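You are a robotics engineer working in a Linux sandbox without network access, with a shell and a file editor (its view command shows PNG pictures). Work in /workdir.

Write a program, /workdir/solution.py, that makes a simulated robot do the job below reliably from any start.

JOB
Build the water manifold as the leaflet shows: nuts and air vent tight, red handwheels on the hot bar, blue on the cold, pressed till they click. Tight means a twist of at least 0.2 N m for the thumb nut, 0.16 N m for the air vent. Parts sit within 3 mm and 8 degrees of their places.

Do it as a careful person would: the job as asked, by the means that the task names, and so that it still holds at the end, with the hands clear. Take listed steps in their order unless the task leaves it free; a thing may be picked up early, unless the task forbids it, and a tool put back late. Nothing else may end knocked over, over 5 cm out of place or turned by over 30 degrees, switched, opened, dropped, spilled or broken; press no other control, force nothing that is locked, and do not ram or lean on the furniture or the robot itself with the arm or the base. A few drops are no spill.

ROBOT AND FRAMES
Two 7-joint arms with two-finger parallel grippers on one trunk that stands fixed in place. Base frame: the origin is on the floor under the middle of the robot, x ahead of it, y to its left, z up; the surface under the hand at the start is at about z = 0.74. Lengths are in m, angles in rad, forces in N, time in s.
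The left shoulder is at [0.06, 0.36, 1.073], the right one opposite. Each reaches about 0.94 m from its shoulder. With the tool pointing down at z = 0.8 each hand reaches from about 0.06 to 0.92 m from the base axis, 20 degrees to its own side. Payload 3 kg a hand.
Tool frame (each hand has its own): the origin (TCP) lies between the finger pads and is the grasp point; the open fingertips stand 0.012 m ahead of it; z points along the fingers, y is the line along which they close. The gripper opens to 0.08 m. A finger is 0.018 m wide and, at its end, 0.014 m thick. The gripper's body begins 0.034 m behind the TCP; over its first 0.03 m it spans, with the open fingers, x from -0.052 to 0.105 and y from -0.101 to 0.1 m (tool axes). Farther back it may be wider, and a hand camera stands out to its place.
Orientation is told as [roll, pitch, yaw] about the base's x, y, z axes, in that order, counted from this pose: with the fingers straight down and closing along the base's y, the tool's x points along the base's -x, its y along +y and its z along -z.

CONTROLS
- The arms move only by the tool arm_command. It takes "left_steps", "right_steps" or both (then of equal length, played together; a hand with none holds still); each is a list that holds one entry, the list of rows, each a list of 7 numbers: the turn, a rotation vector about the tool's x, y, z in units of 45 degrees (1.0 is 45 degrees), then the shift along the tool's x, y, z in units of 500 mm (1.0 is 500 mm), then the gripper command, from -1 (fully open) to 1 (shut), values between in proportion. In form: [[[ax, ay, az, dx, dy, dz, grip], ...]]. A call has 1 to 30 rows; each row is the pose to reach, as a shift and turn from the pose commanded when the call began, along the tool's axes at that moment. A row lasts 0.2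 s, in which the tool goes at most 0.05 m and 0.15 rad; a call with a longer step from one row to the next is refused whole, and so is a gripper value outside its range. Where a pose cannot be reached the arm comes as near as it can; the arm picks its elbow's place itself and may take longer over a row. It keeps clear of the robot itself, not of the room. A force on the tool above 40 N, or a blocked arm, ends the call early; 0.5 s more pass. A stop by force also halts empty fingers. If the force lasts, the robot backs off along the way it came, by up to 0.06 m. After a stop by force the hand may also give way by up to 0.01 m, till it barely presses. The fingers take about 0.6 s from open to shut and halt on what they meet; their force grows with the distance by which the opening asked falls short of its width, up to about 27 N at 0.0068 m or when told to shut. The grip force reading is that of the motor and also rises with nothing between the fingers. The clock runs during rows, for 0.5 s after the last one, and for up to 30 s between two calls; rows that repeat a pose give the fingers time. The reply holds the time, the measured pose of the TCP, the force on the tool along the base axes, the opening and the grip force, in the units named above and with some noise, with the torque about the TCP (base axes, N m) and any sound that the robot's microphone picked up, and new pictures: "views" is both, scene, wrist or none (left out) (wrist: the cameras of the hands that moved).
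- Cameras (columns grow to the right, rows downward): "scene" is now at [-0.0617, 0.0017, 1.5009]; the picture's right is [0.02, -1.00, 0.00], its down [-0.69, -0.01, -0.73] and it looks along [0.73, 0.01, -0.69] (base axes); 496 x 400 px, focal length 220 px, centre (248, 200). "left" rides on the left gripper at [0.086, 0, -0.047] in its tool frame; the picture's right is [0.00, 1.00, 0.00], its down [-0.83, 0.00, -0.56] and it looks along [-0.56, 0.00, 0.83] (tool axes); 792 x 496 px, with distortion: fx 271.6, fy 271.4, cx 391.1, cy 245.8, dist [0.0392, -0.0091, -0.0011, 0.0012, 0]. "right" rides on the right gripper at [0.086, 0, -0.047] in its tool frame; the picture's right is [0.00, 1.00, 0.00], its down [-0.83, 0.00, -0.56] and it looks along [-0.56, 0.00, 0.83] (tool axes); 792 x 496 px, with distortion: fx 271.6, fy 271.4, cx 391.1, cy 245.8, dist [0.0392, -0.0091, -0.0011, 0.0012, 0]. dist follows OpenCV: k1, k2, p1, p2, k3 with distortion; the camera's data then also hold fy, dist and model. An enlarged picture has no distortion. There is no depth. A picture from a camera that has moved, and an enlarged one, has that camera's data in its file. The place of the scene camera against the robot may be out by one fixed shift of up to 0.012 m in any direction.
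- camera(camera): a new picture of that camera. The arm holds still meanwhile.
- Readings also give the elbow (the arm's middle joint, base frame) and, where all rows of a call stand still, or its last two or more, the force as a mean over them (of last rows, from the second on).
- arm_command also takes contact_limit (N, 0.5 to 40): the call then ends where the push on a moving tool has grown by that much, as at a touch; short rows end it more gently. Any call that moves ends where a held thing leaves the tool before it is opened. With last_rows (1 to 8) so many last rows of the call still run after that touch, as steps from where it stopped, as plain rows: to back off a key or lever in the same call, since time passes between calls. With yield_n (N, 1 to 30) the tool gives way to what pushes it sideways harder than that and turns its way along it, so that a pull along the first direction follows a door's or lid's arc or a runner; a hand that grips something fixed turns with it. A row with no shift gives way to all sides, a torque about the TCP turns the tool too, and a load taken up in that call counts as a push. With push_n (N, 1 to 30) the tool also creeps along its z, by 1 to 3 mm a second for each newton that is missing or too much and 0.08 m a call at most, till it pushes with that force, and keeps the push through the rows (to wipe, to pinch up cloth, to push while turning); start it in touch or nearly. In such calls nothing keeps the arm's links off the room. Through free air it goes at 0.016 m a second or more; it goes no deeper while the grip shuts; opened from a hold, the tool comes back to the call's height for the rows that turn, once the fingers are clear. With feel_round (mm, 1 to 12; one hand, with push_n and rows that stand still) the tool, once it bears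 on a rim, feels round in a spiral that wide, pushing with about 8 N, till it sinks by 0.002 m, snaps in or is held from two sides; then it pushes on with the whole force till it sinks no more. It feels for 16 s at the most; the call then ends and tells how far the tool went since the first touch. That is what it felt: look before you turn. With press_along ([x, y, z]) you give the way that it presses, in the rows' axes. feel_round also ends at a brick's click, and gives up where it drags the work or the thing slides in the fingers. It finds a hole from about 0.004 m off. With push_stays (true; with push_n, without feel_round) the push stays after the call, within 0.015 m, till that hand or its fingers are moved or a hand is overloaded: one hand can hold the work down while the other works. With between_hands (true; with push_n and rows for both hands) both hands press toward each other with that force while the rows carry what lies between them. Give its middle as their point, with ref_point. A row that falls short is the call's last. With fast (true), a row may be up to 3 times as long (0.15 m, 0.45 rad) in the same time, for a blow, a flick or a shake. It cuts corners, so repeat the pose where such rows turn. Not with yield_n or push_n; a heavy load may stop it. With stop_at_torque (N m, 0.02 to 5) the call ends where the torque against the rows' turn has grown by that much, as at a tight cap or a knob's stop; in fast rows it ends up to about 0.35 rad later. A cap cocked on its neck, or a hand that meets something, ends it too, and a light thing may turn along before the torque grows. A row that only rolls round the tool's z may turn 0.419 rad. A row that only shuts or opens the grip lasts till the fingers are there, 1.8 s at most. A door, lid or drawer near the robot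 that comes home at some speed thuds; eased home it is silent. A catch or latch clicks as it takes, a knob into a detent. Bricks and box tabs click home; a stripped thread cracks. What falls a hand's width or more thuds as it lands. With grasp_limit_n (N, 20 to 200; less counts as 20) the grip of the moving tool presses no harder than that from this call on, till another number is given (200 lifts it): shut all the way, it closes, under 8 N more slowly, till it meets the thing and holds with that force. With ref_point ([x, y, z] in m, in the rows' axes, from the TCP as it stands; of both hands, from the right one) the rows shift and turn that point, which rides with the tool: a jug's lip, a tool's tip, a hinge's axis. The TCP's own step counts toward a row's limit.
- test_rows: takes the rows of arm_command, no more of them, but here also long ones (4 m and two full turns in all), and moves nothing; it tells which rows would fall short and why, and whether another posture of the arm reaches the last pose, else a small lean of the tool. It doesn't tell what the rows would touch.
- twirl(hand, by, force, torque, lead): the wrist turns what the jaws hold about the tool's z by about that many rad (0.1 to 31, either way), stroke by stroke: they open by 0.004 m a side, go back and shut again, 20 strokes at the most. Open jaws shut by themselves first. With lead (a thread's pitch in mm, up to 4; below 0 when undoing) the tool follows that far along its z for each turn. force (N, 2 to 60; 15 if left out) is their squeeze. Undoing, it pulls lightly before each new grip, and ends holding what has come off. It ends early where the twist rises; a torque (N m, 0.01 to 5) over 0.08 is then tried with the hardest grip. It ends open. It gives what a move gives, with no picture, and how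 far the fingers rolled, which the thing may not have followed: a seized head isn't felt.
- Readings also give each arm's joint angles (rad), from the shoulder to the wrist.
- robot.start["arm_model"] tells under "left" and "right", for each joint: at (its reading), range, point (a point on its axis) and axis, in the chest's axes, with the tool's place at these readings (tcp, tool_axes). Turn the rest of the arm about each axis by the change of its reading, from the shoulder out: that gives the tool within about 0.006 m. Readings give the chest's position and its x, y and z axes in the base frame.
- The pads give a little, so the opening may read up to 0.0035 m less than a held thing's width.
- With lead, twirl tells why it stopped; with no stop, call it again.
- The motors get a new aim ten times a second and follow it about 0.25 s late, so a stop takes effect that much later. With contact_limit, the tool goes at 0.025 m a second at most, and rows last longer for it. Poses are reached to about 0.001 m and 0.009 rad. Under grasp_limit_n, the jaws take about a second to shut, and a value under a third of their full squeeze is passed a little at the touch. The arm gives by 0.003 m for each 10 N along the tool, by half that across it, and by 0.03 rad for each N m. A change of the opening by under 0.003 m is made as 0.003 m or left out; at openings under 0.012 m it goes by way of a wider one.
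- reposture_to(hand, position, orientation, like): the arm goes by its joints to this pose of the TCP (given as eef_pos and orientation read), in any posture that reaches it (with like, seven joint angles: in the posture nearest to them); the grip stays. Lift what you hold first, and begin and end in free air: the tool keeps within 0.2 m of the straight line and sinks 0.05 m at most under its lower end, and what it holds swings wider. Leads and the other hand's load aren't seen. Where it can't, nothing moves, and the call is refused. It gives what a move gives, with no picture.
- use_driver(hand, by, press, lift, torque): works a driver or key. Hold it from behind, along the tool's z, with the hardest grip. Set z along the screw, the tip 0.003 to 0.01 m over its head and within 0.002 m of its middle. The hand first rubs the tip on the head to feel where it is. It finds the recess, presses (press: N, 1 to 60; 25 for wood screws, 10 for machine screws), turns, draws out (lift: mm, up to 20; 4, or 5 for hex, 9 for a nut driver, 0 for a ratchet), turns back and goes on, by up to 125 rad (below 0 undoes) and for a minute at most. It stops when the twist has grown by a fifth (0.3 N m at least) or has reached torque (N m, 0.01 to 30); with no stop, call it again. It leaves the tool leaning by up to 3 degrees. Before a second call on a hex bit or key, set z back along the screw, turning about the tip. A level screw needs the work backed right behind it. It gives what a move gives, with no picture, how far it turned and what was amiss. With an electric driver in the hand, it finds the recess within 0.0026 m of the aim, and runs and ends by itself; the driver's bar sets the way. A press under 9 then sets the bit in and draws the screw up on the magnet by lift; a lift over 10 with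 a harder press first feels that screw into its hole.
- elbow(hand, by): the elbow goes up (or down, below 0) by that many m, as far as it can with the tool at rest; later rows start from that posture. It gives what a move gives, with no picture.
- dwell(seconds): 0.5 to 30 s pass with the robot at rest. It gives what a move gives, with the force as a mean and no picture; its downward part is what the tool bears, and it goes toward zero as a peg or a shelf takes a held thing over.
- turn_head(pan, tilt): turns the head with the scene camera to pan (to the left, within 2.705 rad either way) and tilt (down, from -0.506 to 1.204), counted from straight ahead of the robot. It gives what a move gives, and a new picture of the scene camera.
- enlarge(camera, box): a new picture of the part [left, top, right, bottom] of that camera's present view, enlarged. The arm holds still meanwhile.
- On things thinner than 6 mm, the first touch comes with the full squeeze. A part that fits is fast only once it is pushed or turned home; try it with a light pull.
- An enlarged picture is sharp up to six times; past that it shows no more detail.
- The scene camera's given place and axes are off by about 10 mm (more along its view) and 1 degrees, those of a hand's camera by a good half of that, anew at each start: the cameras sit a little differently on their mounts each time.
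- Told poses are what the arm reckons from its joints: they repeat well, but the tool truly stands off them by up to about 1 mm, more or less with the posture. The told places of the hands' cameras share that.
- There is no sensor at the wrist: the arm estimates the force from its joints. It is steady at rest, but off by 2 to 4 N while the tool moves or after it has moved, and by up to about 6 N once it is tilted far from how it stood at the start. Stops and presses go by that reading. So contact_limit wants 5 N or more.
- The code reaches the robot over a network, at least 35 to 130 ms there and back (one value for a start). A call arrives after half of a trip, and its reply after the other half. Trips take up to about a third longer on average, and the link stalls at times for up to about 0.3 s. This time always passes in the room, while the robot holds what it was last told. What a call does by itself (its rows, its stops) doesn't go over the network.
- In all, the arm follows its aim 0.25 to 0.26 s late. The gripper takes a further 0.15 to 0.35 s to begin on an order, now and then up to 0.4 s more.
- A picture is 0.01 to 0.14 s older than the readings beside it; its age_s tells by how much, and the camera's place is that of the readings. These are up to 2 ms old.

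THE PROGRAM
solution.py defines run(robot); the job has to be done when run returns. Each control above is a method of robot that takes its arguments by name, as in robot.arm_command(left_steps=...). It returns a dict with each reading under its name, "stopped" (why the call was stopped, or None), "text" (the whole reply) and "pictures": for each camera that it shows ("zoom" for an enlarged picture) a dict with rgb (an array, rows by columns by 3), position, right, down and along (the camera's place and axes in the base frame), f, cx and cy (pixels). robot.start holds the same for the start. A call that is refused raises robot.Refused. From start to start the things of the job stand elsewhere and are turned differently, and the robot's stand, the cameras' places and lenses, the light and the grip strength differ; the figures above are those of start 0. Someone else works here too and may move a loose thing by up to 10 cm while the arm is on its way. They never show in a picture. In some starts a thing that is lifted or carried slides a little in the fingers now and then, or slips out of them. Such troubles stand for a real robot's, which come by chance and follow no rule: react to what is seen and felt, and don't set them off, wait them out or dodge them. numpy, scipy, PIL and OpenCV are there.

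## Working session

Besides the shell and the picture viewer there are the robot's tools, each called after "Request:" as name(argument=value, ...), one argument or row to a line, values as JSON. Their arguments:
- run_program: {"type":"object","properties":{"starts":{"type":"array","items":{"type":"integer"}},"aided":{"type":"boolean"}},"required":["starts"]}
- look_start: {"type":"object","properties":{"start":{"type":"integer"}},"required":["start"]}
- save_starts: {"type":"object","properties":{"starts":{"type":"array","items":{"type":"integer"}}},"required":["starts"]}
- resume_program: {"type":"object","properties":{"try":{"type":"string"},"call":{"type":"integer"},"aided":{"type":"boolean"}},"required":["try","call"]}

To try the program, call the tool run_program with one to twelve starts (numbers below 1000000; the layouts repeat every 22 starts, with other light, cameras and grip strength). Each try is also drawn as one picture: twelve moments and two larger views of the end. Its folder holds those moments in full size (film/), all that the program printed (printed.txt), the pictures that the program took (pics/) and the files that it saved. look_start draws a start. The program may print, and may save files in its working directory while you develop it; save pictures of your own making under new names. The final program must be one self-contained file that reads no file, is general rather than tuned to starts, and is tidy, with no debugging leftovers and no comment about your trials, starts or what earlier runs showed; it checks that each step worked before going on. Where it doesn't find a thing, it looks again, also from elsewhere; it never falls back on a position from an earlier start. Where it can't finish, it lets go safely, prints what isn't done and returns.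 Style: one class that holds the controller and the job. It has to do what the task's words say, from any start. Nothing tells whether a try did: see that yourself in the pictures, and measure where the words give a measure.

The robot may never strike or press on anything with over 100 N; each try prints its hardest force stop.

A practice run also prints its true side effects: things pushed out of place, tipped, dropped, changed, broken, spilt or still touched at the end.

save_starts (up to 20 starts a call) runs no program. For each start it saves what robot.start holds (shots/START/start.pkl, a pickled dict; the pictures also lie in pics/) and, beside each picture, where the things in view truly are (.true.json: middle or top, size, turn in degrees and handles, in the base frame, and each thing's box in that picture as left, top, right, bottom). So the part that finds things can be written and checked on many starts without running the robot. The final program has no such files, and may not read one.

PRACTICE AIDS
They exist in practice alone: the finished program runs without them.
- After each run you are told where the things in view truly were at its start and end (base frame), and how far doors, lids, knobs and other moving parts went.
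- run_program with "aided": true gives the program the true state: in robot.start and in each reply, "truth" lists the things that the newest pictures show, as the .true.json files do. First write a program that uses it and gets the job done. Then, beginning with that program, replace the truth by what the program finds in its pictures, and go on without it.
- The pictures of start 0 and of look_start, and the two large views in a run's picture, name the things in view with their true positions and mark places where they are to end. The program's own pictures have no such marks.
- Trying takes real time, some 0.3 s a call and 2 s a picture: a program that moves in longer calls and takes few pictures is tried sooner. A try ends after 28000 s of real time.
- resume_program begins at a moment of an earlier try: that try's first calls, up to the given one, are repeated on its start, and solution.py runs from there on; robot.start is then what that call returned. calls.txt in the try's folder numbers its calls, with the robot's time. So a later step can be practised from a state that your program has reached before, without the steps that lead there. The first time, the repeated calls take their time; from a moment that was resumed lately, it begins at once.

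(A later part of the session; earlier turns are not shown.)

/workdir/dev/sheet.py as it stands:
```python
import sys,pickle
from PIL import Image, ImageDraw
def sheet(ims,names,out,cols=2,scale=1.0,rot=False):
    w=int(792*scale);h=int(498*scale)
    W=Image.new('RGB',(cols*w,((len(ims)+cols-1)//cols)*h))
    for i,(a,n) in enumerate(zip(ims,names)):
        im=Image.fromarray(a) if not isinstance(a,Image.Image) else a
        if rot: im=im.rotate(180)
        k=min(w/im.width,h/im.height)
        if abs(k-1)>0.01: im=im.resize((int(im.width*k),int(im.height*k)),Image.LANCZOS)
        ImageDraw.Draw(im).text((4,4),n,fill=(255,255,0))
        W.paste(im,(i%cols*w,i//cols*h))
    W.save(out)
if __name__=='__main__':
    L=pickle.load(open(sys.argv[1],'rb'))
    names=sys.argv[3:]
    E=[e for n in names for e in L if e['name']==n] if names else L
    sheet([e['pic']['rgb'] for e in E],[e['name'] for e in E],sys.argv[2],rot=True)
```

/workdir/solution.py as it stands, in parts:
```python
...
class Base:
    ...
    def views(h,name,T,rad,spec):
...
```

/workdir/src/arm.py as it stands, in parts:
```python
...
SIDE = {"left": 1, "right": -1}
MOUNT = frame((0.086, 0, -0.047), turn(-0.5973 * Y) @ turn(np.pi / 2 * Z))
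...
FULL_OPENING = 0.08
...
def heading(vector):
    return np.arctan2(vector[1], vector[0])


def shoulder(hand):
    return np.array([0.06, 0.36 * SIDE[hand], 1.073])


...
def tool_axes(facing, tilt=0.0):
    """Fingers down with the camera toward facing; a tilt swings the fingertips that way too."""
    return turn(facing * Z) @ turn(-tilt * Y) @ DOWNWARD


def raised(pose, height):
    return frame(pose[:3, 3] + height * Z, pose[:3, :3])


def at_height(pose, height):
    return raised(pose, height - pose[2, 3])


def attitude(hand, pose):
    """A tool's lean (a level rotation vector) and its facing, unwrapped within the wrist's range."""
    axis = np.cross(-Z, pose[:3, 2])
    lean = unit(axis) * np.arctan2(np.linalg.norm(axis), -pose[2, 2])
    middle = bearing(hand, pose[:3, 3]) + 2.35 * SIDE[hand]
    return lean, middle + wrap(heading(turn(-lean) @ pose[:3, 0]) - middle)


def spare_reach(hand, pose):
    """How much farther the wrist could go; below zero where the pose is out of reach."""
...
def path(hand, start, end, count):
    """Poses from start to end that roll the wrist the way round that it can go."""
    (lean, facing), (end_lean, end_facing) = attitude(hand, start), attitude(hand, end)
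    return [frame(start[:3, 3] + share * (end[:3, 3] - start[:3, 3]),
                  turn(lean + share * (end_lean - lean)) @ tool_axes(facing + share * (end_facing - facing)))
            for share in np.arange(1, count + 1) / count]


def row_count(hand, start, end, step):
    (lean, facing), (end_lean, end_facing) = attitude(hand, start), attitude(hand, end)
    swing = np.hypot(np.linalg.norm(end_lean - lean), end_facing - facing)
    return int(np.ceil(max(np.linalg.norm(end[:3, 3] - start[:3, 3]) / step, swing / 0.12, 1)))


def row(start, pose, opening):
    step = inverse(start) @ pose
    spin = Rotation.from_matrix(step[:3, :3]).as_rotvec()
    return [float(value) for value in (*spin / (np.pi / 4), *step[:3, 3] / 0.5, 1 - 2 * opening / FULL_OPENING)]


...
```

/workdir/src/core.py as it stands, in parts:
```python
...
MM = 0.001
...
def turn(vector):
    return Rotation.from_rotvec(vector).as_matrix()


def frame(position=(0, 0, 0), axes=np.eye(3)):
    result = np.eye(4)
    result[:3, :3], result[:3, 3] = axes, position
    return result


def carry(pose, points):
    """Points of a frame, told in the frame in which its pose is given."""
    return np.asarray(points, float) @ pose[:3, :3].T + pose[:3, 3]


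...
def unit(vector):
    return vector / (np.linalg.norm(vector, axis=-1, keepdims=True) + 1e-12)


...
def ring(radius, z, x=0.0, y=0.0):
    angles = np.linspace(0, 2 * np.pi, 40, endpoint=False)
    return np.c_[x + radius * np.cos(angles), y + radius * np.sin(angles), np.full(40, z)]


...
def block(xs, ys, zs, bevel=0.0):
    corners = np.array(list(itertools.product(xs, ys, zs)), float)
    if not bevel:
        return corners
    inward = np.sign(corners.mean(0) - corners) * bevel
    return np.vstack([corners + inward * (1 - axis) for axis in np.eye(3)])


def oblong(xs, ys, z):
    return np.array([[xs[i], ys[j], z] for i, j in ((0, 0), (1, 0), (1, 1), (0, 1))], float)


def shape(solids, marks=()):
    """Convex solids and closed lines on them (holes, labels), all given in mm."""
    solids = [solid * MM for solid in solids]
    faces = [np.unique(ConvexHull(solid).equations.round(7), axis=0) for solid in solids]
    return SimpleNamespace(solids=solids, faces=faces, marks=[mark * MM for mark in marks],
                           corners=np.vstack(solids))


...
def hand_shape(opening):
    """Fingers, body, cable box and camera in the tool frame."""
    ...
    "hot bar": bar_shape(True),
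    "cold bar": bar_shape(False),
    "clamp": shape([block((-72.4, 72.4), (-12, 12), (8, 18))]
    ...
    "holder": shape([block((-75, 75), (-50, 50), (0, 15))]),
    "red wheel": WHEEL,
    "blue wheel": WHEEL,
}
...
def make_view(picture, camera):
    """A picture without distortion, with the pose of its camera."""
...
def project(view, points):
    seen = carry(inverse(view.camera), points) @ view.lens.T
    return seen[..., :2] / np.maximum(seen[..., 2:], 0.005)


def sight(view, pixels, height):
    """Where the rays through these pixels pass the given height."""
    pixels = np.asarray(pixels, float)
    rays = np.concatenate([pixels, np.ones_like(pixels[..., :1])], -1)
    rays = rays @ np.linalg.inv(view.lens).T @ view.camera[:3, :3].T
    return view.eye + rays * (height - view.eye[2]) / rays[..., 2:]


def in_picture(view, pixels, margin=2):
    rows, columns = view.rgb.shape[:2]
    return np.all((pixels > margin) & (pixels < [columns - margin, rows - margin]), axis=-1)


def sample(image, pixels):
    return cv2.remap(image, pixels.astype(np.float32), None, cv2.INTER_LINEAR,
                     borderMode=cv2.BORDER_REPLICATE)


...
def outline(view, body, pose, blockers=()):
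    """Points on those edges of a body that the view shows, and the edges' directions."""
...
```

```bash
cd /workdir && cat > src/find.py <<'E'


# ---------------------------------------------------------------- finding things

TABLE = 0.74
CELL = 2 * MM
FLOOR_PLAN = np.stack(np.meshgrid(np.arange(0.5, 1.0, CELL), np.arange(-0.7, 0.76, CELL), [0.0],
                                  indexing="ij"), -1)[:, :, 0]
LABELS = {"red": oblong((-80, 80), (38, 62), 12) * MM, "blue": oblong((-80, 80), (-62, -38), 12) * MM}
BAR_TOP = [oblong((-134, 167), (-15.5, 15.5), 31.8)]

# What a thing shows from above: its edges, its colour and spots that have it, the turns to try.
TOPS = {
    "board": ([oblong((-153, 186), (-91.5, 91.5), 12)], None, None, np.arange(-2.3, -0.8, 0.02)),
    "hot bar": (BAR_TOP, "brass", np.outer([-120, -105, -30, 30, 105, 125], X), np.arange(0, 6.28, 0.025)),
    "cold bar": (BAR_TOP, "brass", np.outer([-120, -105, -30, 30, 105, 125], X), np.arange(0, 6.28, 0.025)),
    "clamp": ([oblong((-72.4, 72.4), (-12, 12), 18)], "dark", ring(1, 0)[::20], np.arange(0, 3.14, 0.04)),
    "holder": ([oblong((-75, 75), (-50, 50), 15)], "brass", ring(35, 0)[::4], np.arange(0, 3.14, 0.04)),
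    "nut": ([ring(13.3, 13.6), ring(4.4, 13.6)], "brass", ring(9, 0)[::4], [0]),
    "vent": ([ring(13.9, 37)], "brass", ring(11, 0)[::4], [0]),
    "insert": ([ring(11.2, 27.5)], "brass", ring(8.5, 0)[::4], [0]),
    "red wheel": ([ring(16, 15.5)], "red", ring(11, 0)[::4], [0]),
    "blue wheel": ([ring(16, 15.5)], "blue", ring(11, 0)[::4], [0]),
}


def table_tint(view):
    pixels = project(view, FLOOR_PLAN[40:230:5, 100:650:5] + TABLE * Z)
    return np.median(sample(view.tint, pixels)[in_picture(view, pixels)], axis=0)


def has_colour(tint, colour):
    """Where a tint, counted from that of the table, is of this colour."""
    light, redder, yellower = np.moveaxis(tint, -1, 0)
    return {"red": (redder > 0.6) & (yellower < 0.3), "blue": redder + yellower < -0.6,
            "brass": (redder + yellower > 0.42) & (yellower > 0.18), "dark": light < -0.5}[colour]


def colour_share(view, colour, points):
    pixels = project(view, points)
    return np.mean(has_colour(sample(view.tint, pixels[None])[0] - view.white, colour) & in_picture(view, pixels))


def candidates(view, kind, count):
    """Rough poses on the table at which the view looks most like the top of such a thing."""
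    loops, colour, spots, turns = TOPS[kind]
    pixels = project(view, FLOOR_PLAN + (TABLE + loops[0][0, 2] * MM) * Z)
    blur = 0.3 * np.linalg.norm(pixels[120, 350] - pixels[120, 351]).clip(2, 8)
    tint = sample(cv2.GaussianBlur(view.tint, (0, 0), blur), pixels) - view.white
    shown = cv2.erode(in_picture(view, pixels).astype(np.uint8), np.ones((3, 3))).astype(np.float32)
    slopes = np.gradient(tint, axis=(0, 1))
    strengths = [np.linalg.norm(np.cos(way) * slopes[1] - np.sin(way) * slopes[0], axis=2)
                 for way in np.arange(8) * np.pi / 8]
    layers = [np.maximum(strengths[k] - strengths[k - 4], 0) for k in range(8)]
    layers = [layer / (layer + 0.04) for layer in layers] + [has_colour(tint, colour or "dark")]
    layers = [np.pad(layer * shown, 110).astype(np.float32) for layer in layers]
    points, ways = [], []
    for loop in loops:
        for start, end in zip(loop, np.roll(loop, -1, 0)):
            pieces = int(np.linalg.norm(end - start) / 10) + 1
            points += [start + (end - start) * (k + 0.5) / pieces for k in range(pieces)]
            ways += [heading(end - start)] * pieces
    rows, columns = shown.shape

    def mean(places, which):
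        total = np.zeros(shown.shape, np.float32)
        for (i, j, _), k in zip(np.rint(places * MM / CELL).astype(int) + 110, which):
            total += layers[k][i:i + rows, j:j + columns]
        return total / len(places)

    best, best_turn = np.zeros(shown.shape), np.zeros(shown.shape)
    for angle in turns:
        axes = turn(angle * Z)
        merit = mean(np.array(points) @ axes.T, np.rint((np.array(ways) + angle) * 8 / np.pi).astype(int) % 8)
        if colour:
            merit *= 0.3 + 0.7 * mean(spots @ axes.T, [8] * len(spots))
        best_turn[merit > best] = angle
        best = np.maximum(best, merit)
    found = []
    while len(found) < count and best.max() > 0.2:
        i, j = np.unravel_index(best.argmax(), best.shape)
        found.append(frame(FLOOR_PLAN[i, j] + TABLE * Z, turn(best_turn[i, j] * Z)))
        best[max(i - 7, 0):i + 8, max(j - 7, 0):j + 8] = 0
    return found


def label_corners(view, colour):
    """Pixels of the corners of the board's label of this colour, or None if it isn't seen whole."""
    mask = has_colour(cv2.GaussianBlur(view.tint, (0, 0), 1) - view.white, colour)
    for patch in cv2.findContours(mask.astype(np.uint8), cv2.RETR_EXTERNAL, cv2.CHAIN_APPROX_SIMPLE)[0]:
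        hull = cv2.convexHull(patch)
        place = sight(view, hull[:, 0], TABLE + 12 * MM) / MM
        width, length = sorted(cv2.minAreaRect(place[:, :2].astype(np.float32))[1])
        quads = (cv2.approxPolyDP(hull, error, True)[:, 0] for error in np.arange(1, 12, 0.5))
        quad = next((quad for quad in quads if len(quad) == 4), None)
        if (140 < length < 182 and 18 < width < 31 and place[:, 0].max() < 960 and quad is not None
                and in_picture(view, quad, 7).all()):
            return sharp_corners(view.rgb[..., 0].astype(np.float32) - view.rgb[..., 1 + (colour == "blue")], quad)
    return None


def sharp_corners(image, quad):
    """The corners of a four-sided patch, to a fraction of a pixel."""
    lines, depths = [], np.arange(-6, 6.01, 0.25)
    for start, end in zip(quad, np.roll(quad, -1, 0)):
        across = unit(end - start)[::-1] * [1, -1]
        stations = start + np.linspace(0.12, 0.88, 40)[:, None] * (end - start)
        profiles = sample(image, stations[:, None] + depths[:, None] * across)
        first, last = profiles[:, :6].mean(1), profiles[:, -6:].mean(1)
        offsets = 0.25 * ((profiles - last[:, None]) / (first - last + 1e-3)[:, None]).sum(1) - 6.125
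        edge = stations + offsets.clip(-6, 6)[:, None] * across
        dx, dy, x, y = cv2.fitLine(edge.astype(np.float32), cv2.DIST_WELSCH, 1.0, 0.001, 0.001)[:, 0].astype(float)
        lines.append([-dy, dx, dy * x - dx * y])
    corners = np.cross(np.roll(lines, 1, 0), lines)
    return corners[:, :2] / corners[:, 2:]


def board_from_labels(view):
    corners = [label_corners(view, colour) for colour in LABELS]
    if any(quad is None for quad in corners):
        return None
    red, blue = (sight(view, quad, TABLE + 12 * MM).mean(0) for quad in corners)
    return frame((red + blue) / 2 - 12 * MM * Z, turn((heading(red - blue) - np.pi / 2) * Z))


def solve_mount(views, board):
    """Where a camera sits on its hand, from views of the labels in many attitudes.

    Gives the mount, the board's pose and the misfit in pixels."""
    sightings = []
    for index, view in enumerate(views):
        for colour, model in LABELS.items():
            corners = label_corners(view, colour)
            if corners is not None:
                expected = project(view, carry(board, model))
                gaps = (expected - expected.mean(0))[:, None] - (corners - corners.mean(0))
                sightings.append((index, model, corners[np.linalg.norm(gaps, axis=2).argmin(1)]))
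    if len({index for index, _, _ in sightings}) < len(views) - 2:
        return MOUNT, board, np.inf

    def nudge(amounts):
        return frame(amounts[:3], turn(amounts[3:6]))

    def unpack(values):
        return MOUNT @ nudge(values), board @ frame(values[6:9], turn(values[9] * Z)), values[10:].reshape(-1, 6)

    def misfits(values):
        mount, place, play = unpack(values)
        errors = [project(SimpleNamespace(camera=views[index].hand @ nudge(play[index]) @ mount,
                                          lens=views[index].lens), carry(place, model)) - corners
                  for index, model, corners in sightings]
        return np.r_[np.ravel(errors) / 0.2, np.ravel(play / np.repeat([0.4 * MM, 0.001], 3))]

    best = least_squares(misfits, np.zeros(10 + 6 * len(views)), loss="soft_l1", x_scale=1e-3, max_nfev=60)
    return *unpack(best.x)[:2], 0.2 * np.median(np.abs(best.fun[:8 * len(sightings)]))
E
cat > dev/lib.py <<'E'
import sys,pickle,time; sys.path.insert(0,'/workdir/dev')
exec(''.join(open(f'/workdir/src/{n}.py').read() for n in('core','arm','find')))
from sheet import sheet
def mkview(pic,pos,mount=MOUNT):
    axes=Rotation.from_matrix(np.c_[pic['right'],pic['down'],pic['along']]).as_matrix()
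    H=frame(pos,axes@MOUNT[:3,:3].T); v=make_view(pic,H@mount); v.hand=H; v.white=table_tint(v); return v
def draw(view,pts,col=(0,255,0),im=None):
    im=view.rgb.copy() if im is None else im
    for p in project(view,pts): cv2.circle(im,tuple((p*8).astype(int)),5,col,-1,cv2.LINE_AA,3)
    return im
E
cat > dev/t_cal.py <<'E'
from lib import *
old=pickle.load(open('dev/cal.pkl','rb'))
for s in (13,17,18,5):
    L=pickle.load(open(f'runs/008_start{s}/geo.pkl','rb')); d=pickle.load(open(f'shots/{s}/start.pkl','rb'))
    for h in SIDE:
        w=mkview(d['pictures'][h],d[h+'_eef_pos']).white
        V=[mkview(e['pic'],e['pose'][0]) for e in L if e['name'].startswith(h+'_board')]
        for v in V: v.white=w
        b=board_from_labels(V[0]); t=time.time()
        m,b2,e=solve_mount(V,b)
        print(s,h,np.round((m-MOUNT)[:3,3]*1e3,2),np.round(old[s,h][:3]*1e3,2),b2[:3,3].round(4),round(e,3),sum(label_corners(v,c) is not None for v in V for c in LABELS),round(time.time()-t,1))
E
OMP_NUM_THREADS=1 python3 dev/t_cal.py
```

```text
13 left [-8.1  -5.91 11.08] [-8.1  -5.92 11.02] [0.7192 0.0695 0.7401] 0.085 15 0.6
13 right [  6.15  -3.48 -10.45] [  6.05  -3.26 -10.16] [0.7183 0.0706 0.7409] 0.103 16 0.6
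17 left [10.04 -5.65 -3.55] [ 9.78 -5.85 -3.24] [0.7152 0.0617 0.7419] 0.096 16 0.7
17 right [ 0.94 -5.25 -8.57] [ 0.88 -5.62 -8.87] [0.7154 0.0616 0.7392] 0.075 16 0.6
18 left [-6.8  -0.88  4.73] [-7.73 -0.83  6.22] [0.7191 0.0582 0.7401] 0.139 15 0.6
18 right [-3.39 -4.95  8.29] [-3.35 -4.6   8.78] [0.7189 0.0582 0.74  ] 0.11 15 0.5
5 left [-0.02 -7.09  1.6 ] [-0.58 -7.29  1.71] [0.7189 0.0786 0.7396] 0.132 16 0.5
5 right [ 0.56 -4.84  4.54] [ 0.21 -5.17  4.35] [0.7192 0.0778 0.7395] 0.11 15 0.5
```

```bash
cd /workdir && sed -i 's/loss="soft_l1", x_scale=1e-3, max_nfev=60/loss="soft_l1", x_scale=1e-3, max_nfev=40)\n    best = least_squares(misfits, best.x, loss="cauchy", x_scale=1e-3, max_nfev=40/' src/find.py && cat >> dev/t_cal.py <<'E'
        v=mkview(d['pictures'][h],d[h+'_eef_pos'],m); im=v.rgb.copy()
        if s in(18,5):
          for kind,n in ({'hot bar':2,'clamp':3,'holder':1,'insert':8} if h=='left' else {'cold bar':2,'nut':3,'vent':2,'red wheel':4,'blue wheel':4,'board':1}).items():
            t=time.time(); C=candidates(v,kind,n); t=time.time()-t; out=[]
            for c in C:
                p,sup=fit([v],SHAPES[kind],raised(c,0.002*(kind=='insert')),[.002,.002,.0007,0,0,0.02*(len(TOPS[kind][3])>1)])
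                out.append(round(sup,2)); draw(v,outline(v,SHAPES[kind],p)[0][::8],(0,255,0) if sup>.5 else (255,0,255),im)
            print('   ',kind,round(t,2),out)
          globals().setdefault('ims',[]).append(im)
sheet(ims,['']*4,'v/a.png',rot=True)
E
OMP_NUM_THREADS=1 python3 dev/t_cal.py
```

```text
13 left [-8.07 -5.88 11.24] [-8.1  -5.92 11.02] [0.7192 0.0695 0.74  ] 0.077 15 0.7
13 right [  6.22  -3.37 -10.47] [  6.05  -3.26 -10.16] [0.7183 0.0705 0.7409] 0.092 16 0.9
17 left [10.03 -5.63 -3.58] [ 9.78 -5.85 -3.24] [0.7152 0.0617 0.7419] 0.083 16 0.8
17 right [ 0.91 -5.31 -8.56] [ 0.88 -5.62 -8.87] [0.7155 0.0616 0.7392] 0.07 16 0.7
18 left [-6.79 -0.79  4.81] [-7.73 -0.83  6.22] [0.7191 0.0582 0.74  ] 0.107 15 0.9
    hot bar 0.78 [np.float32(0.57), np.float32(0.41)]
    clamp 0.18 [np.float32(0.59), np.float32(0.74), np.float32(0.69)]
    holder 0.24 [np.float32(0.94)]
    insert 0.05 [np.float32(0.44), np.float32(0.51), np.float32(0.51), np.float32(0.52), np.float32(0.22), np.float32(0.54), np.float32(0.57), np.float32(0.39)]
18 right [-3.45 -4.96  8.26] [-3.35 -4.6   8.78] [0.7189 0.0582 0.74  ] 0.098 15 0.7
    cold bar 0.8 [np.float32(0.61), np.float32(0.4)]
    nut 0.06 [np.float32(0.94), np.float32(0.94), np.float32(0.63)]
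    vent 0.05 [np.float32(0.91), np.float32(0.31)]
    red wheel 0.06 [np.float32(1.0), np.float32(0.64), np.float32(0.74), np.float32(0.16)]
    blue wheel 0.06 [np.float32(1.0), np.float32(0.94), np.float32(1.0), np.float32(0.2)]
    board 0.35 [np.float32(0.84)]
5 left [-0.06 -7.16  1.54] [-0.58 -7.29  1.71] [0.7189 0.0786 0.7397] 0.121 16 0.9
    hot bar 0.81 [np.float32(0.22), np.float32(0.3)]
    clamp 0.17 [np.float32(0.57), np.float32(0.47), np.float32(0.72)]
    holder 0.24 [np.float32(0.38)]
    insert 0.05 [np.float32(0.53), np.float32(0.61), np.float32(0.38), np.float32(0.5), np.float32(0.4), np.float32(0.26), np.float32(0.32), np.float32(0.41)]
5 right [ 0.54 -4.84  4.55] [ 0.21 -5.17  4.35] [0.7193 0.0778 0.7395] 0.1 15 0.7
    cold bar 0.77 [np.float32(0.65), np.float32(0.54)]
    nut 0.05 [np.float32(1.0), np.float32(1.0), np.float32(0.73)]
    vent 0.05 [np.float32(0.38), np.float32(0.37)]
    red wheel 0.05 [np.float32(1.0), np.float32(0.66), np.float32(0.66), np.float32(0.22)]
    blue wheel 0.05 [np.float32(1.0), np.float32(0.95), np.float32(1.0), np.float32(0.46)]
    board 0.33 [np.float32(0.82)]
```

View /workdir/v/a.png

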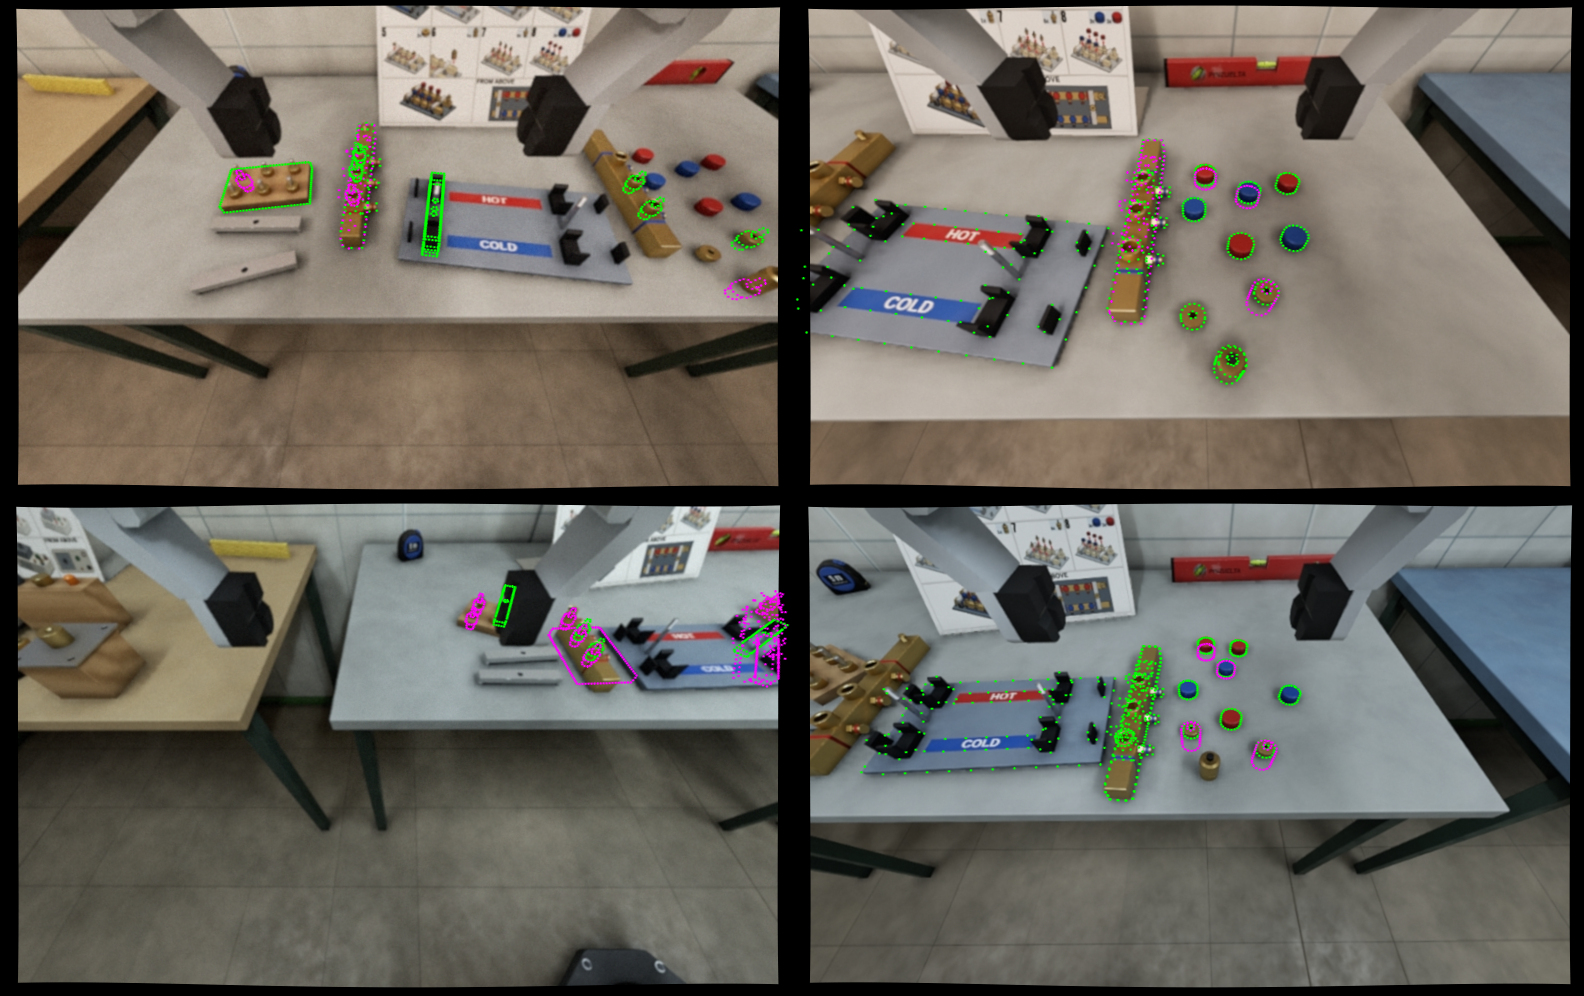

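```bash
cd /workdir && cat >> src/arm.py <<'E'


def viewpoint(point, distance, facing, tilt, slant=0.0):
    """The tool's pose from which its camera sees the point, slant off the vertical toward facing."""
    axes = tool_axes(facing, tilt)
    return frame(point + distance * turn(facing * Z) @ turn(slant * Y) @ Z - axes @ MOUNT[:3, 3], axes)


def within_reach(hand, pose):
    """The pose, drawn toward the shoulder if it lies too far out."""
    inward = unit((shoulder(hand) - pose[:3, 3]) * [1, 1, 0])
    for _ in range(40):
        if not -1 < spare_reach(hand, pose) < 0:
            break
        pose = frame(0.005 * inward) @ pose
    return pose
E
cat > src/m1.py <<'E'


# ---------------------------------------------------------------- the job

TRAVEL = 0.90
ROWS_PER_CALL = 24


class ManifoldBuilder:
    """Drives the two arms and builds the manifold step by step."""

    def __init__(self, robot):
        self.robot = robot
        self.state = dict(robot.start)
        self.opening = {hand: min(robot.start[f"{hand}_width"], FULL_OPENING) for hand in SIDE}
        self.mount = {hand: MOUNT for hand in SIDE}
        self.white = {}
        self.level = {hand: 0.0 for hand in SIDE}
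        self.board = None
        self.loose = []
        self.fitted = {}

    # ------------------------------------------------------------ moving

    def call(self, control, **arguments):
        reply = getattr(self.robot, control)(**arguments)
        self.state.update(reply)
        return reply

    def tool(self, hand):
        """A hand's pose, with heights set right by where that hand has found the table."""
        axes = Rotation.from_euler("xyz", self.state[f"{hand}_orientation"]).as_matrix() @ np.diag([-1, 1, -1])
        return frame(self.state[f"{hand}_eef_pos"] - self.level[hand] * Z, axes)

    def width(self, hand):
        return self.state[f"{hand}_width"]

    def play(self, paths, **options):
        """Runs the hands through equally long lists of poses; tells whether nothing stopped them."""
        starts = {hand: self.tool(hand) for hand in paths}
        for first in range(0, max(map(len, paths.values())), ROWS_PER_CALL):
            parts = {hand: poses[first:first + ROWS_PER_CALL] for hand, poses in paths.items()}
            steps = {f"{hand}_steps": [[row(starts[hand], pose, self.opening[hand]) for pose in poses]]
                     for hand, poses in parts.items()}
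            if self.call("arm_command", **steps, **options)["stopped"]:
                return False
            starts = {hand: poses[-1] for hand, poses in parts.items()}
        return True

    def move(self, hand, *stations, step=0.04, rest=1, **options):
        poses = [self.tool(hand)]
        for station in stations:
            poses += path(hand, poses[-1], station, row_count(hand, poses[-1], station, step))
        return self.play({hand: poses[1:] + poses[-1:] * rest}, **options)

    def move_both(self, targets, step=0.04, **options):
        count = max(row_count(hand, self.tool(hand), pose, step) for hand, pose in targets.items())
        return self.play({hand: path(hand, self.tool(hand), pose, count) + [pose]
                          for hand, pose in targets.items()}, **options)

    def travel(self, hand, target, height=TRAVEL, **options):
        """Goes to a pose over the top of everything on the table."""
        here = self.tool(hand)
        stations = [at_height(pose, height) for pose in (here, target) if pose[2, 3] < height - 0.005]
        if not self.move(hand, *stations, target, **options):
            raise RuntimeError(f"the {hand} hand was stopped on its way ({self.state['stopped']})")

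    def set_jaws(self, hand, opening, **options):
        self.opening[hand] = opening
        self.play({hand: [self.tool(hand)] * 3}, **options)

    def park(self, hand):
        here = self.tool(hand)
        if SIDE[hand] * here[1, 3] < 0.45 or here[2, 3] < 0.97:
            facing = np.clip(SIDE[hand] * attitude(hand, here)[1], 0.3, 3.2)
            self.travel(hand, frame((0.56, 0.5 * SIDE[hand], 1.0), tool_axes(SIDE[hand] * facing)))

    def take_turn(self, hand):
        """Makes room for this hand."""
        self.park("left" if hand == "right" else "right")

    # ------------------------------------------------------------ seeing

    def look(self, hand, points=None):
        """A view from a hand's camera, enlarged to the given points."""
        if points is None:
            picture = self.call("camera", camera=hand)["pictures"][hand]
        else:
            whole = self.robot.start["pictures"][hand]
            size = whole["rgb"].shape[1::-1]
            lens = np.array([[whole["f"], 0, whole["cx"]], [0, whole["f"], whole["cy"]], [0, 0, 1]])
            pixels = project(SimpleNamespace(camera=self.tool(hand) @ self.mount[hand], lens=lens), points)
            low, high = pixels.min(0).clip(0, size), pixels.max(0).clip(0, size)
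            half = np.multiply(size, np.clip(np.max((high - low + 16) / size), 1 / 6, 1) / 2)
            middle = np.clip((low + high) / 2, half, size - half)
            box = [int(round(value)) for value in (*middle - half, *middle + half)]
            picture = self.call("enlarge", camera=hand, box=box)["pictures"]["zoom"]
        axes = Rotation.from_matrix(np.c_[picture["right"], picture["down"], picture["along"]]).as_matrix()
        tool = frame(self.tool(hand)[:3, 3], axes @ MOUNT[:3, :3].T)
        view = make_view(picture, tool @ self.mount[hand])
        view.hand, view.blockers = tool, [(hand_shape(self.width(hand)), tool, 2 * MM)]
        if points is None:
            self.white[hand] = table_tint(view)
        view.white = self.white[hand]
        return view

    def sight_board(self, hand):
        for x, y in ((0.75, 0.06), (0.72, -0.06), (0.72, 0.2)):
            pose = viewpoint(np.array([x, y, TABLE]), 0.33, np.pi, 0.0, 0.45)
            self.travel(hand, within_reach(hand, pose))
            board = board_from_labels(self.look(hand))
            if board is not None:
                return board
        raise RuntimeError("the mounting board is not to be seen")

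    def calibrate(self, hand):
        """Finds how a camera sits on its hand, by looking at the board's labels from all round."""
        self.take_turn(hand)
        for _ in range(3):
            board, views = self.sight_board(hand), []
            labels = carry(board, block((-100, 100), (-80, 80), (12, 13)) * MM)
            for facing, tilt, distance, slant in ((4.0, 0, 0.22, 0.35), (3.1, -0.3, 0.25, 0.7), (3.1, 0, 0.2, 0.2),
                                                  (2.3, 0, 0.22, 0.35), (1.6, 0, 0.25, 0.3), (0.7, 0, 0.23, 0.2),
                                                  (0.0, 0.1, 0.2, 0.0), (0.0, 0.5, 0.3, 0.0), (-0.4, 0.5, 0.2, -0.1)):
                pose = viewpoint(board[:3, 3] + 0.012 * Z, distance, SIDE[hand] * facing, tilt, slant)
                self.travel(hand, within_reach(hand, at_height(pose, max(pose[2, 3], TRAVEL))), rest=2)
                views.append(self.look(hand, labels))
            mount, board, misfit = solve_mount(views, board)
            if misfit < 0.3:
                self.mount[hand] = mount
                self.level[hand] += board[2, 3] - TABLE
                self.board = at_height(board, TABLE)
                return
        raise RuntimeError(f"the {hand} camera could not be calibrated")

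    def overview(self, hand, y, x=0.75):
        """A view straight down on the part of the table round this place."""
        self.take_turn(hand)
        middle = np.array([x, y, TABLE])
        self.travel(hand, within_reach(hand, viewpoint(middle, 0.37, 0.0, 0.4)))
        return self.look(hand, middle + oblong((-0.23, 0.23), (-0.3, 0.3), 0))
E
cat > mk.py <<'E'
"""python3 mk.py final | python3 mk.py dev DRIVER.py [STATE.pkl]"""
import sys, glob, base64
text = ''.join(open(f).read() for f in ['src/core.py', 'src/arm.py', 'src/find.py', *sorted(glob.glob('src/m[0-9].py'))])
if sys.argv[1] != 'final':
    state = base64.b64encode(open(sys.argv[3], 'rb').read()) if len(sys.argv) > 3 else None
    text += f'\nSTATE = {state!r}\n' + open('src/debug.py').read() + open(sys.argv[2]).read()
compile(text, 'solution.py', 'exec')
open('solution.py', 'w').write(text)
E
cat > src/debug.py <<'E'
import pickle, base64, traceback, functools
np.set_printoptions(precision=4, suppress=True, linewidth=200)
LOG = open('log.txt', 'w'); CALLS = [0]; PICS = [0]
KEEP = ('opening', 'mount', 'white', 'level', 'board', 'loose', 'fitted')
def log(*a):
    print(f'[{CALLS[0]}]', *a, file=LOG, flush=True)
_call = ManifoldBuilder.call
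def call(self, control, **k):
    r = _call(self, control, **k); CALLS[0] += 1
    h = k.get('hand') or ('left' if 'left_steps' in k else 'right')
    if control not in ('camera', 'enlarge'):
        o = {a: b for a, b in k.items() if not a.endswith('_steps')}
        extra = [l for l in r['text'].splitlines() if not l.startswith(('left_', 'right_', 'time_s', 'chest', 'head'))]
        log(control, h, o, 'pos', self.tool(h)[:3, 3], 'w', r[h + '_width'], 'g', r[h + '_grip_force'], 'F', r[h + '_force'], 'T', r[h + '_ft_torque'], '|', ' '.join(extra))
    return r
ManifoldBuilder.call = call
def snap(self, name):
    pickle.dump({k: getattr(self, k) for k in KEEP}, open(f'state_{CALLS[0]:04d}_{name}.pkl', 'wb'))
def begin(robot):
    b = ManifoldBuilder(robot)
    if STATE: b.__dict__.update(pickle.loads(base64.b64decode(STATE)))
    return b
def keep(view, name):
    d = {k: v for k, v in vars(view).items() if k not in ('tint', 'blockers', 'rgb')}
    d['png'] = cv2.imencode('.png', view.rgb)[1]
    pickle.dump(d, open(f'view_{name}.pkl', 'wb'))
E
cat > dev/d_survey.py <<'E'
_sm = solve_mount
def solve_mount(views, board):
    r = _sm(views, board); print('cal', (r[0] - MOUNT)[:3, 3] * 1e3, r[1][:3, 3], round(r[2], 3), [sum(label_corners(v, c) is not None for c in LABELS) for v in views]); return r
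def run(robot):
    b = begin(robot)
    for h in SIDE:
        b.calibrate(h)
        keep(b.overview(h, 0.37 if h == 'left' else -0.28), h)
    snap(b, 'cal')
E
python3 mk.py dev dev/d_survey.py
```

```text
(no output)
```

Request:
run_program(
  starts=[0,2,5,18],
)

```text
start 0: the program ran to its end; ended at 60 s after 46 calls; force stops 0; side effects: none; picture: runs/010_start0/film.png
truly, at the start (base frame, m): manifold mounting board middle [0.727, 0.059, 0.782], turned -87.0 degrees; hot manifold bar middle [0.748, 0.29, 0.763], turned -2.0 degrees; valve insert middle [0.788, 0.486, 0.763], turned -60.0 degrees; valve insert middle [0.813, 0.443, 0.763], turned -60.0 degrees; valve insert middle [0.838, 0.4, 0.763], turned -60.0 degrees; cold manifold bar middle [0.756, -0.173, 0.763], turned 2.0 degrees; valve insert middle [0.832, 0.511, 0.763], turned -60.0 degrees; valve insert middle [0.857, 0.468, 0.763], turned -60.0 degrees; valve insert middle [0.882, 0.425, 0.763], turned -60.0 degrees; clamp bar middle [0.716, 0.425, 0.749], turned 4.0 degrees; clamp bar middle [0.632, 0.439, 0.749], turned 3.0 degrees; red handwheel middle [0.905, -0.268, 0.748], turned -106.0 degrees; red handwheel middle [0.749, -0.308, 0.748], turned -79.0 degrees; red handwheel middle [0.845, -0.399, 0.748], turned -104.0 degrees; blue handwheel middle [0.773, -0.247, 0.748], turned -90.0 degrees; blue handwheel middle [0.819, -0.33, 0.748], turned -80.0 degrees
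truly, at the end (base frame, m): manifold mounting board middle [0.727, 0.059, 0.782], turned -87.0 degrees; hot manifold bar middle [0.748, 0.29, 0.763], turned -2.0 degrees; valve insert middle [0.788, 0.486, 0.763], turned -60.0 degrees; valve insert middle [0.813, 0.443, 0.763], turned -60.0 degrees; valve insert middle [0.838, 0.4, 0.763], turned -60.0 degrees; cold manifold bar middle [0.756, -0.173, 0.763], turned 2.0 degrees; valve insert middle [0.832, 0.511, 0.763], turned -60.0 degrees; valve insert middle [0.857, 0.468, 0.763], turned -60.0 degrees; valve insert middle [0.882, 0.425, 0.763], turned -60.0 degrees; clamp bar middle [0.716, 0.425, 0.749], turned 4.0 degrees; clamp bar middle [0.632, 0.439, 0.749], turned 3.0 degrees; red handwheel middle [0.905, -0.268, 0.748], turned -106.0 degrees; red handwheel middle [0.749, -0.308, 0.748], turned -79.0 degrees; red handwheel middle [0.845, -0.399, 0.748], turned -104.0 degrees; blue handwheel middle [0.773, -0.247, 0.748], turned -90.0 degrees; blue handwheel middle [0.819, -0.33, 0.748], turned -80.0 degrees
cal [ 4.7102  2.1439 -7.2308] [0.7259 0.0759 0.74  ] 0.075 [2, 2, 1, 2, 2, 1, 1, 2, 2]
cal [ 6.9136  5.5409 -0.3619] [0.7265 0.0754 0.7403] 0.064 [1, 2, 2, 2, 2, 1, 1, 2, 2]

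start 2: the program ran to its end; ended at 58 s after 46 calls; force stops 0; side effects: none; picture: runs/010_start2/film.png
truly, at the start (base frame, m): manifold mounting board middle [0.794, 0.047, 0.782], turned -89.0 degrees; hot manifold bar middle [0.769, 0.282, 0.763], turned 6.0 degrees; valve insert middle [0.804, 0.47, 0.763], turned -91.0 degrees; valve insert middle [0.803, 0.42, 0.763], turned -91.0 degrees; valve insert middle [0.803, 0.37, 0.763], turned -91.0 degrees; cold manifold bar middle [0.821, -0.182, 0.763], turned -2.0 degrees; valve insert middle [0.854, 0.47, 0.763], turned -91.0 degrees; valve insert middle [0.853, 0.42, 0.763], turned -91.0 degrees; valve insert middle [0.853, 0.37, 0.763], turned -91.0 degrees; clamp bar middle [0.71, 0.465, 0.749], turned -2.0 degrees; clamp bar middle [0.632, 0.457, 0.749], turned 9.0 degrees; red handwheel middle [0.813, -0.264, 0.748], turned -98.0 degrees; red handwheel middle [0.759, -0.331, 0.748], turned -92.0 degrees; red handwheel middle [0.876, -0.265, 0.748], turned -101.0 degrees; blue handwheel middle [0.754, -0.249, 0.748], turned -75.0 degrees; blue handwheel middle [0.829, -0.328, 0.748], turned -78.0 degrees
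truly, at the end (base frame, m): manifold mounting board middle [0.794, 0.047, 0.782], turned -89.0 degrees; hot manifold bar middle [0.769, 0.282, 0.763], turned 6.0 degrees; valve insert middle [0.804, 0.47, 0.763], turned -91.0 degrees; valve insert middle [0.803, 0.42, 0.763], turned -91.0 degrees; valve insert middle [0.803, 0.37, 0.763], turned -91.0 degrees; cold manifold bar middle [0.821, -0.182, 0.763], turned -2.0 degrees; valve insert middle [0.854, 0.47, 0.763], turned -91.0 degrees; valve insert middle [0.853, 0.42, 0.763], turned -91.0 degrees; valve insert middle [0.853, 0.37, 0.763], turned -91.0 degrees; clamp bar middle [0.71, 0.465, 0.749], turned -2.0 degrees; clamp bar middle [0.632, 0.457, 0.749], turned 9.0 degrees; red handwheel middle [0.813, -0.264, 0.748], turned -98.0 degrees; red handwheel middle [0.759, -0.331, 0.748], turned -92.0 degrees; red handwheel middle [0.876, -0.265, 0.748], turned -101.0 degrees; blue handwheel middle [0.754, -0.249, 0.748], turned -75.0 degrees; blue handwheel middle [0.829, -0.328, 0.748], turned -78.0 degrees
cal [ 1.7798  3.0269 -0.1401] [0.7936 0.064  0.7397] 0.057 [2, 2, 2, 2, 2, 1, 1, 2, 2]
cal [ 5.1481  3.5181 -8.5432] [0.7929 0.0641 0.7392] 0.077 [2, 2, 2, 2, 2, 1, 1, 2, 2]

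start 5: the program ran to its end; ended at 63 s after 46 calls; force stops 0; side effects: none; picture: runs/010_start5/film.png
truly, at the start (base frame, m): manifold mounting board middle [0.72, 0.061, 0.782], turned -87.0 degrees; hot manifold bar middle [0.772, 0.297, 0.763], turned 2.0 degrees; valve insert middle [0.84, 0.5, 0.763], turned -117.0 degrees; valve insert middle [0.817, 0.455, 0.763], turned -117.0 degrees; valve insert middle [0.794, 0.411, 0.763], turned -117.0 degrees; cold manifold bar middle [0.73, -0.167, 0.763], turned -4.0 degrees; valve insert middle [0.884, 0.477, 0.763], turned -117.0 degrees; valve insert middle [0.861, 0.432, 0.763], turned -117.0 degrees; valve insert middle [0.838, 0.388, 0.763], turned -117.0 degrees; clamp bar middle [0.711, 0.422, 0.749], turned 4.0 degrees; clamp bar middle [0.65, 0.443, 0.749], turned -1.0 degrees; red handwheel middle [0.918, -0.276, 0.748], turned -62.0 degrees; red handwheel middle [0.718, -0.311, 0.748], turned -66.0 degrees; red handwheel middle [0.908, -0.343, 0.748], turned -109.0 degrees; blue handwheel middle [0.787, -0.24, 0.748], turned -91.0 degrees; blue handwheel middle [0.845, -0.312, 0.748], turned -83.0 degrees
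truly, at the end (base frame, m): manifold mounting board middle [0.72, 0.061, 0.782], turned -87.0 degrees; hot manifold bar middle [0.772, 0.297, 0.763], turned 2.0 degrees; valve insert middle [0.84, 0.5, 0.763], turned -117.0 degrees; valve insert middle [0.817, 0.455, 0.763], turned -117.0 degrees; valve insert middle [0.794, 0.411, 0.763], turned -117.0 degrees; cold manifold bar middle [0.73, -0.167, 0.763], turned -4.0 degrees; valve insert middle [0.884, 0.477, 0.763], turned -117.0 degrees; valve insert middle [0.861, 0.432, 0.763], turned -117.0 degrees; valve insert middle [0.838, 0.388, 0.763], turned -117.0 degrees; clamp bar middle [0.711, 0.422, 0.749], turned 4.0 degrees; clamp bar middle [0.65, 0.443, 0.749], turned -1.0 degrees; red handwheel middle [0.918, -0.276, 0.748], turned -62.0 degrees; red handwheel middle [0.718, -0.311, 0.748], turned -66.0 degrees; red handwheel middle [0.908, -0.343, 0.748], turned -109.0 degrees; blue handwheel middle [0.787, -0.24, 0.748], turned -91.0 degrees; blue handwheel middle [0.845, -0.312, 0.748], turned -83.0 degrees
cal [-0.1422 -7.2032  0.5917] [0.7188 0.0786 0.7406] 0.103 [1, 2, 1, 2, 2, 1, 1, 2, 2]
cal [ 0.3454 -4.8879  4.2448] [0.719  0.0776 0.7399] 0.068 [2, 2, 2, 2, 2, 1, 1, 2, 2]

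start 18: the program ran to its end; ended at 58 s after 46 calls; force stops 0; side effects: none; picture: runs/010_start18/film.png
truly, at the start (base frame, m): manifold mounting board middle [0.717, 0.042, 0.782], turned -98.0 degrees; hot manifold bar middle [0.827, 0.284, 0.763], turned -1.0 degrees; valve insert middle [0.782, 0.511, 0.763], turned -82.0 degrees; valve insert middle [0.789, 0.461, 0.763], turned -82.0 degrees; valve insert middle [0.796, 0.412, 0.763], turned -82.0 degrees; cold manifold bar middle [0.804, -0.194, 0.763], turned -1.0 degrees; valve insert middle [0.831, 0.518, 0.763], turned -82.0 degrees; valve insert middle [0.838, 0.468, 0.763], turned -82.0 degrees; valve insert middle [0.845, 0.419, 0.763], turned -82.0 degrees; clamp bar middle [0.718, 0.456, 0.749], turned 0.0 degrees; clamp bar middle [0.626, 0.445, 0.749], turned 18.0 degrees; red handwheel middle [0.896, -0.277, 0.748], turned -81.0 degrees; red handwheel middle [0.754, -0.319, 0.748], turned -79.0 degrees; red handwheel middle [0.875, -0.406, 0.748], turned -78.0 degrees; blue handwheel middle [0.82, -0.258, 0.748], turned -84.0 degrees; blue handwheel middle [0.854, -0.342, 0.748], turned -76.0 degrees
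truly, at the end (base frame, m): manifold mounting board middle [0.717, 0.042, 0.782], turned -98.0 degrees; hot manifold bar middle [0.827, 0.284, 0.763], turned -1.0 degrees; valve insert middle [0.782, 0.511, 0.763], turned -82.0 degrees; valve insert middle [0.789, 0.461, 0.763], turned -82.0 degrees; valve insert middle [0.796, 0.412, 0.763], turned -82.0 degrees; cold manifold bar middle [0.804, -0.194, 0.763], turned -1.0 degrees; valve insert middle [0.831, 0.518, 0.763], turned -82.0 degrees; valve insert middle [0.838, 0.468, 0.763], turned -82.0 degrees; valve insert middle [0.845, 0.419, 0.763], turned -82.0 degrees; clamp bar middle [0.718, 0.456, 0.749], turned 0.0 degrees; clamp bar middle [0.626, 0.445, 0.749], turned 18.0 degrees; red handwheel middle [0.896, -0.277, 0.748], turned -81.0 degrees; red handwheel middle [0.754, -0.319, 0.748], turned -79.0 degrees; red handwheel middle [0.875, -0.406, 0.748], turned -78.0 degrees; blue handwheel middle [0.82, -0.258, 0.748], turned -84.0 degrees; blue handwheel middle [0.854, -0.342, 0.748], turned -76.0 degrees
cal [-7.1634 -0.6294  4.9863] [0.7191 0.0582 0.7399] 0.086 [1, 2, 1, 1, 2, 1, 1, 2, 2]
cal [-3.1555 -4.7197  8.6258] [0.719  0.0583 0.7399] 0.089 [2, 2, 2, 1, 2, 1, 1, 2, 2]
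```

```bash
cd /workdir
cat >> dev/lib.py <<'E'
def loadview(f):
    d=pickle.load(open(f,'rb')); rgb=cv2.imdecode(d.pop('png'),1)
    v=make_view(dict(rgb=rgb,f=1,cx=0,cy=0),d['camera']); vars(v).update(d); return v
E
cat > dev/t_show.py <<'E'
from lib import *
sheet([loadview(f).rgb for f in sys.argv[1:]],[f[5:] for f in sys.argv[1:]],'v/a.png',cols=2 if len(sys.argv)<6 else 3,scale=1 if len(sys.argv)<6 else .66)
E
python3 dev/t_show.py runs/010_start{0,5}/view_{left,right}.pkl
```

```text
(no output)
```

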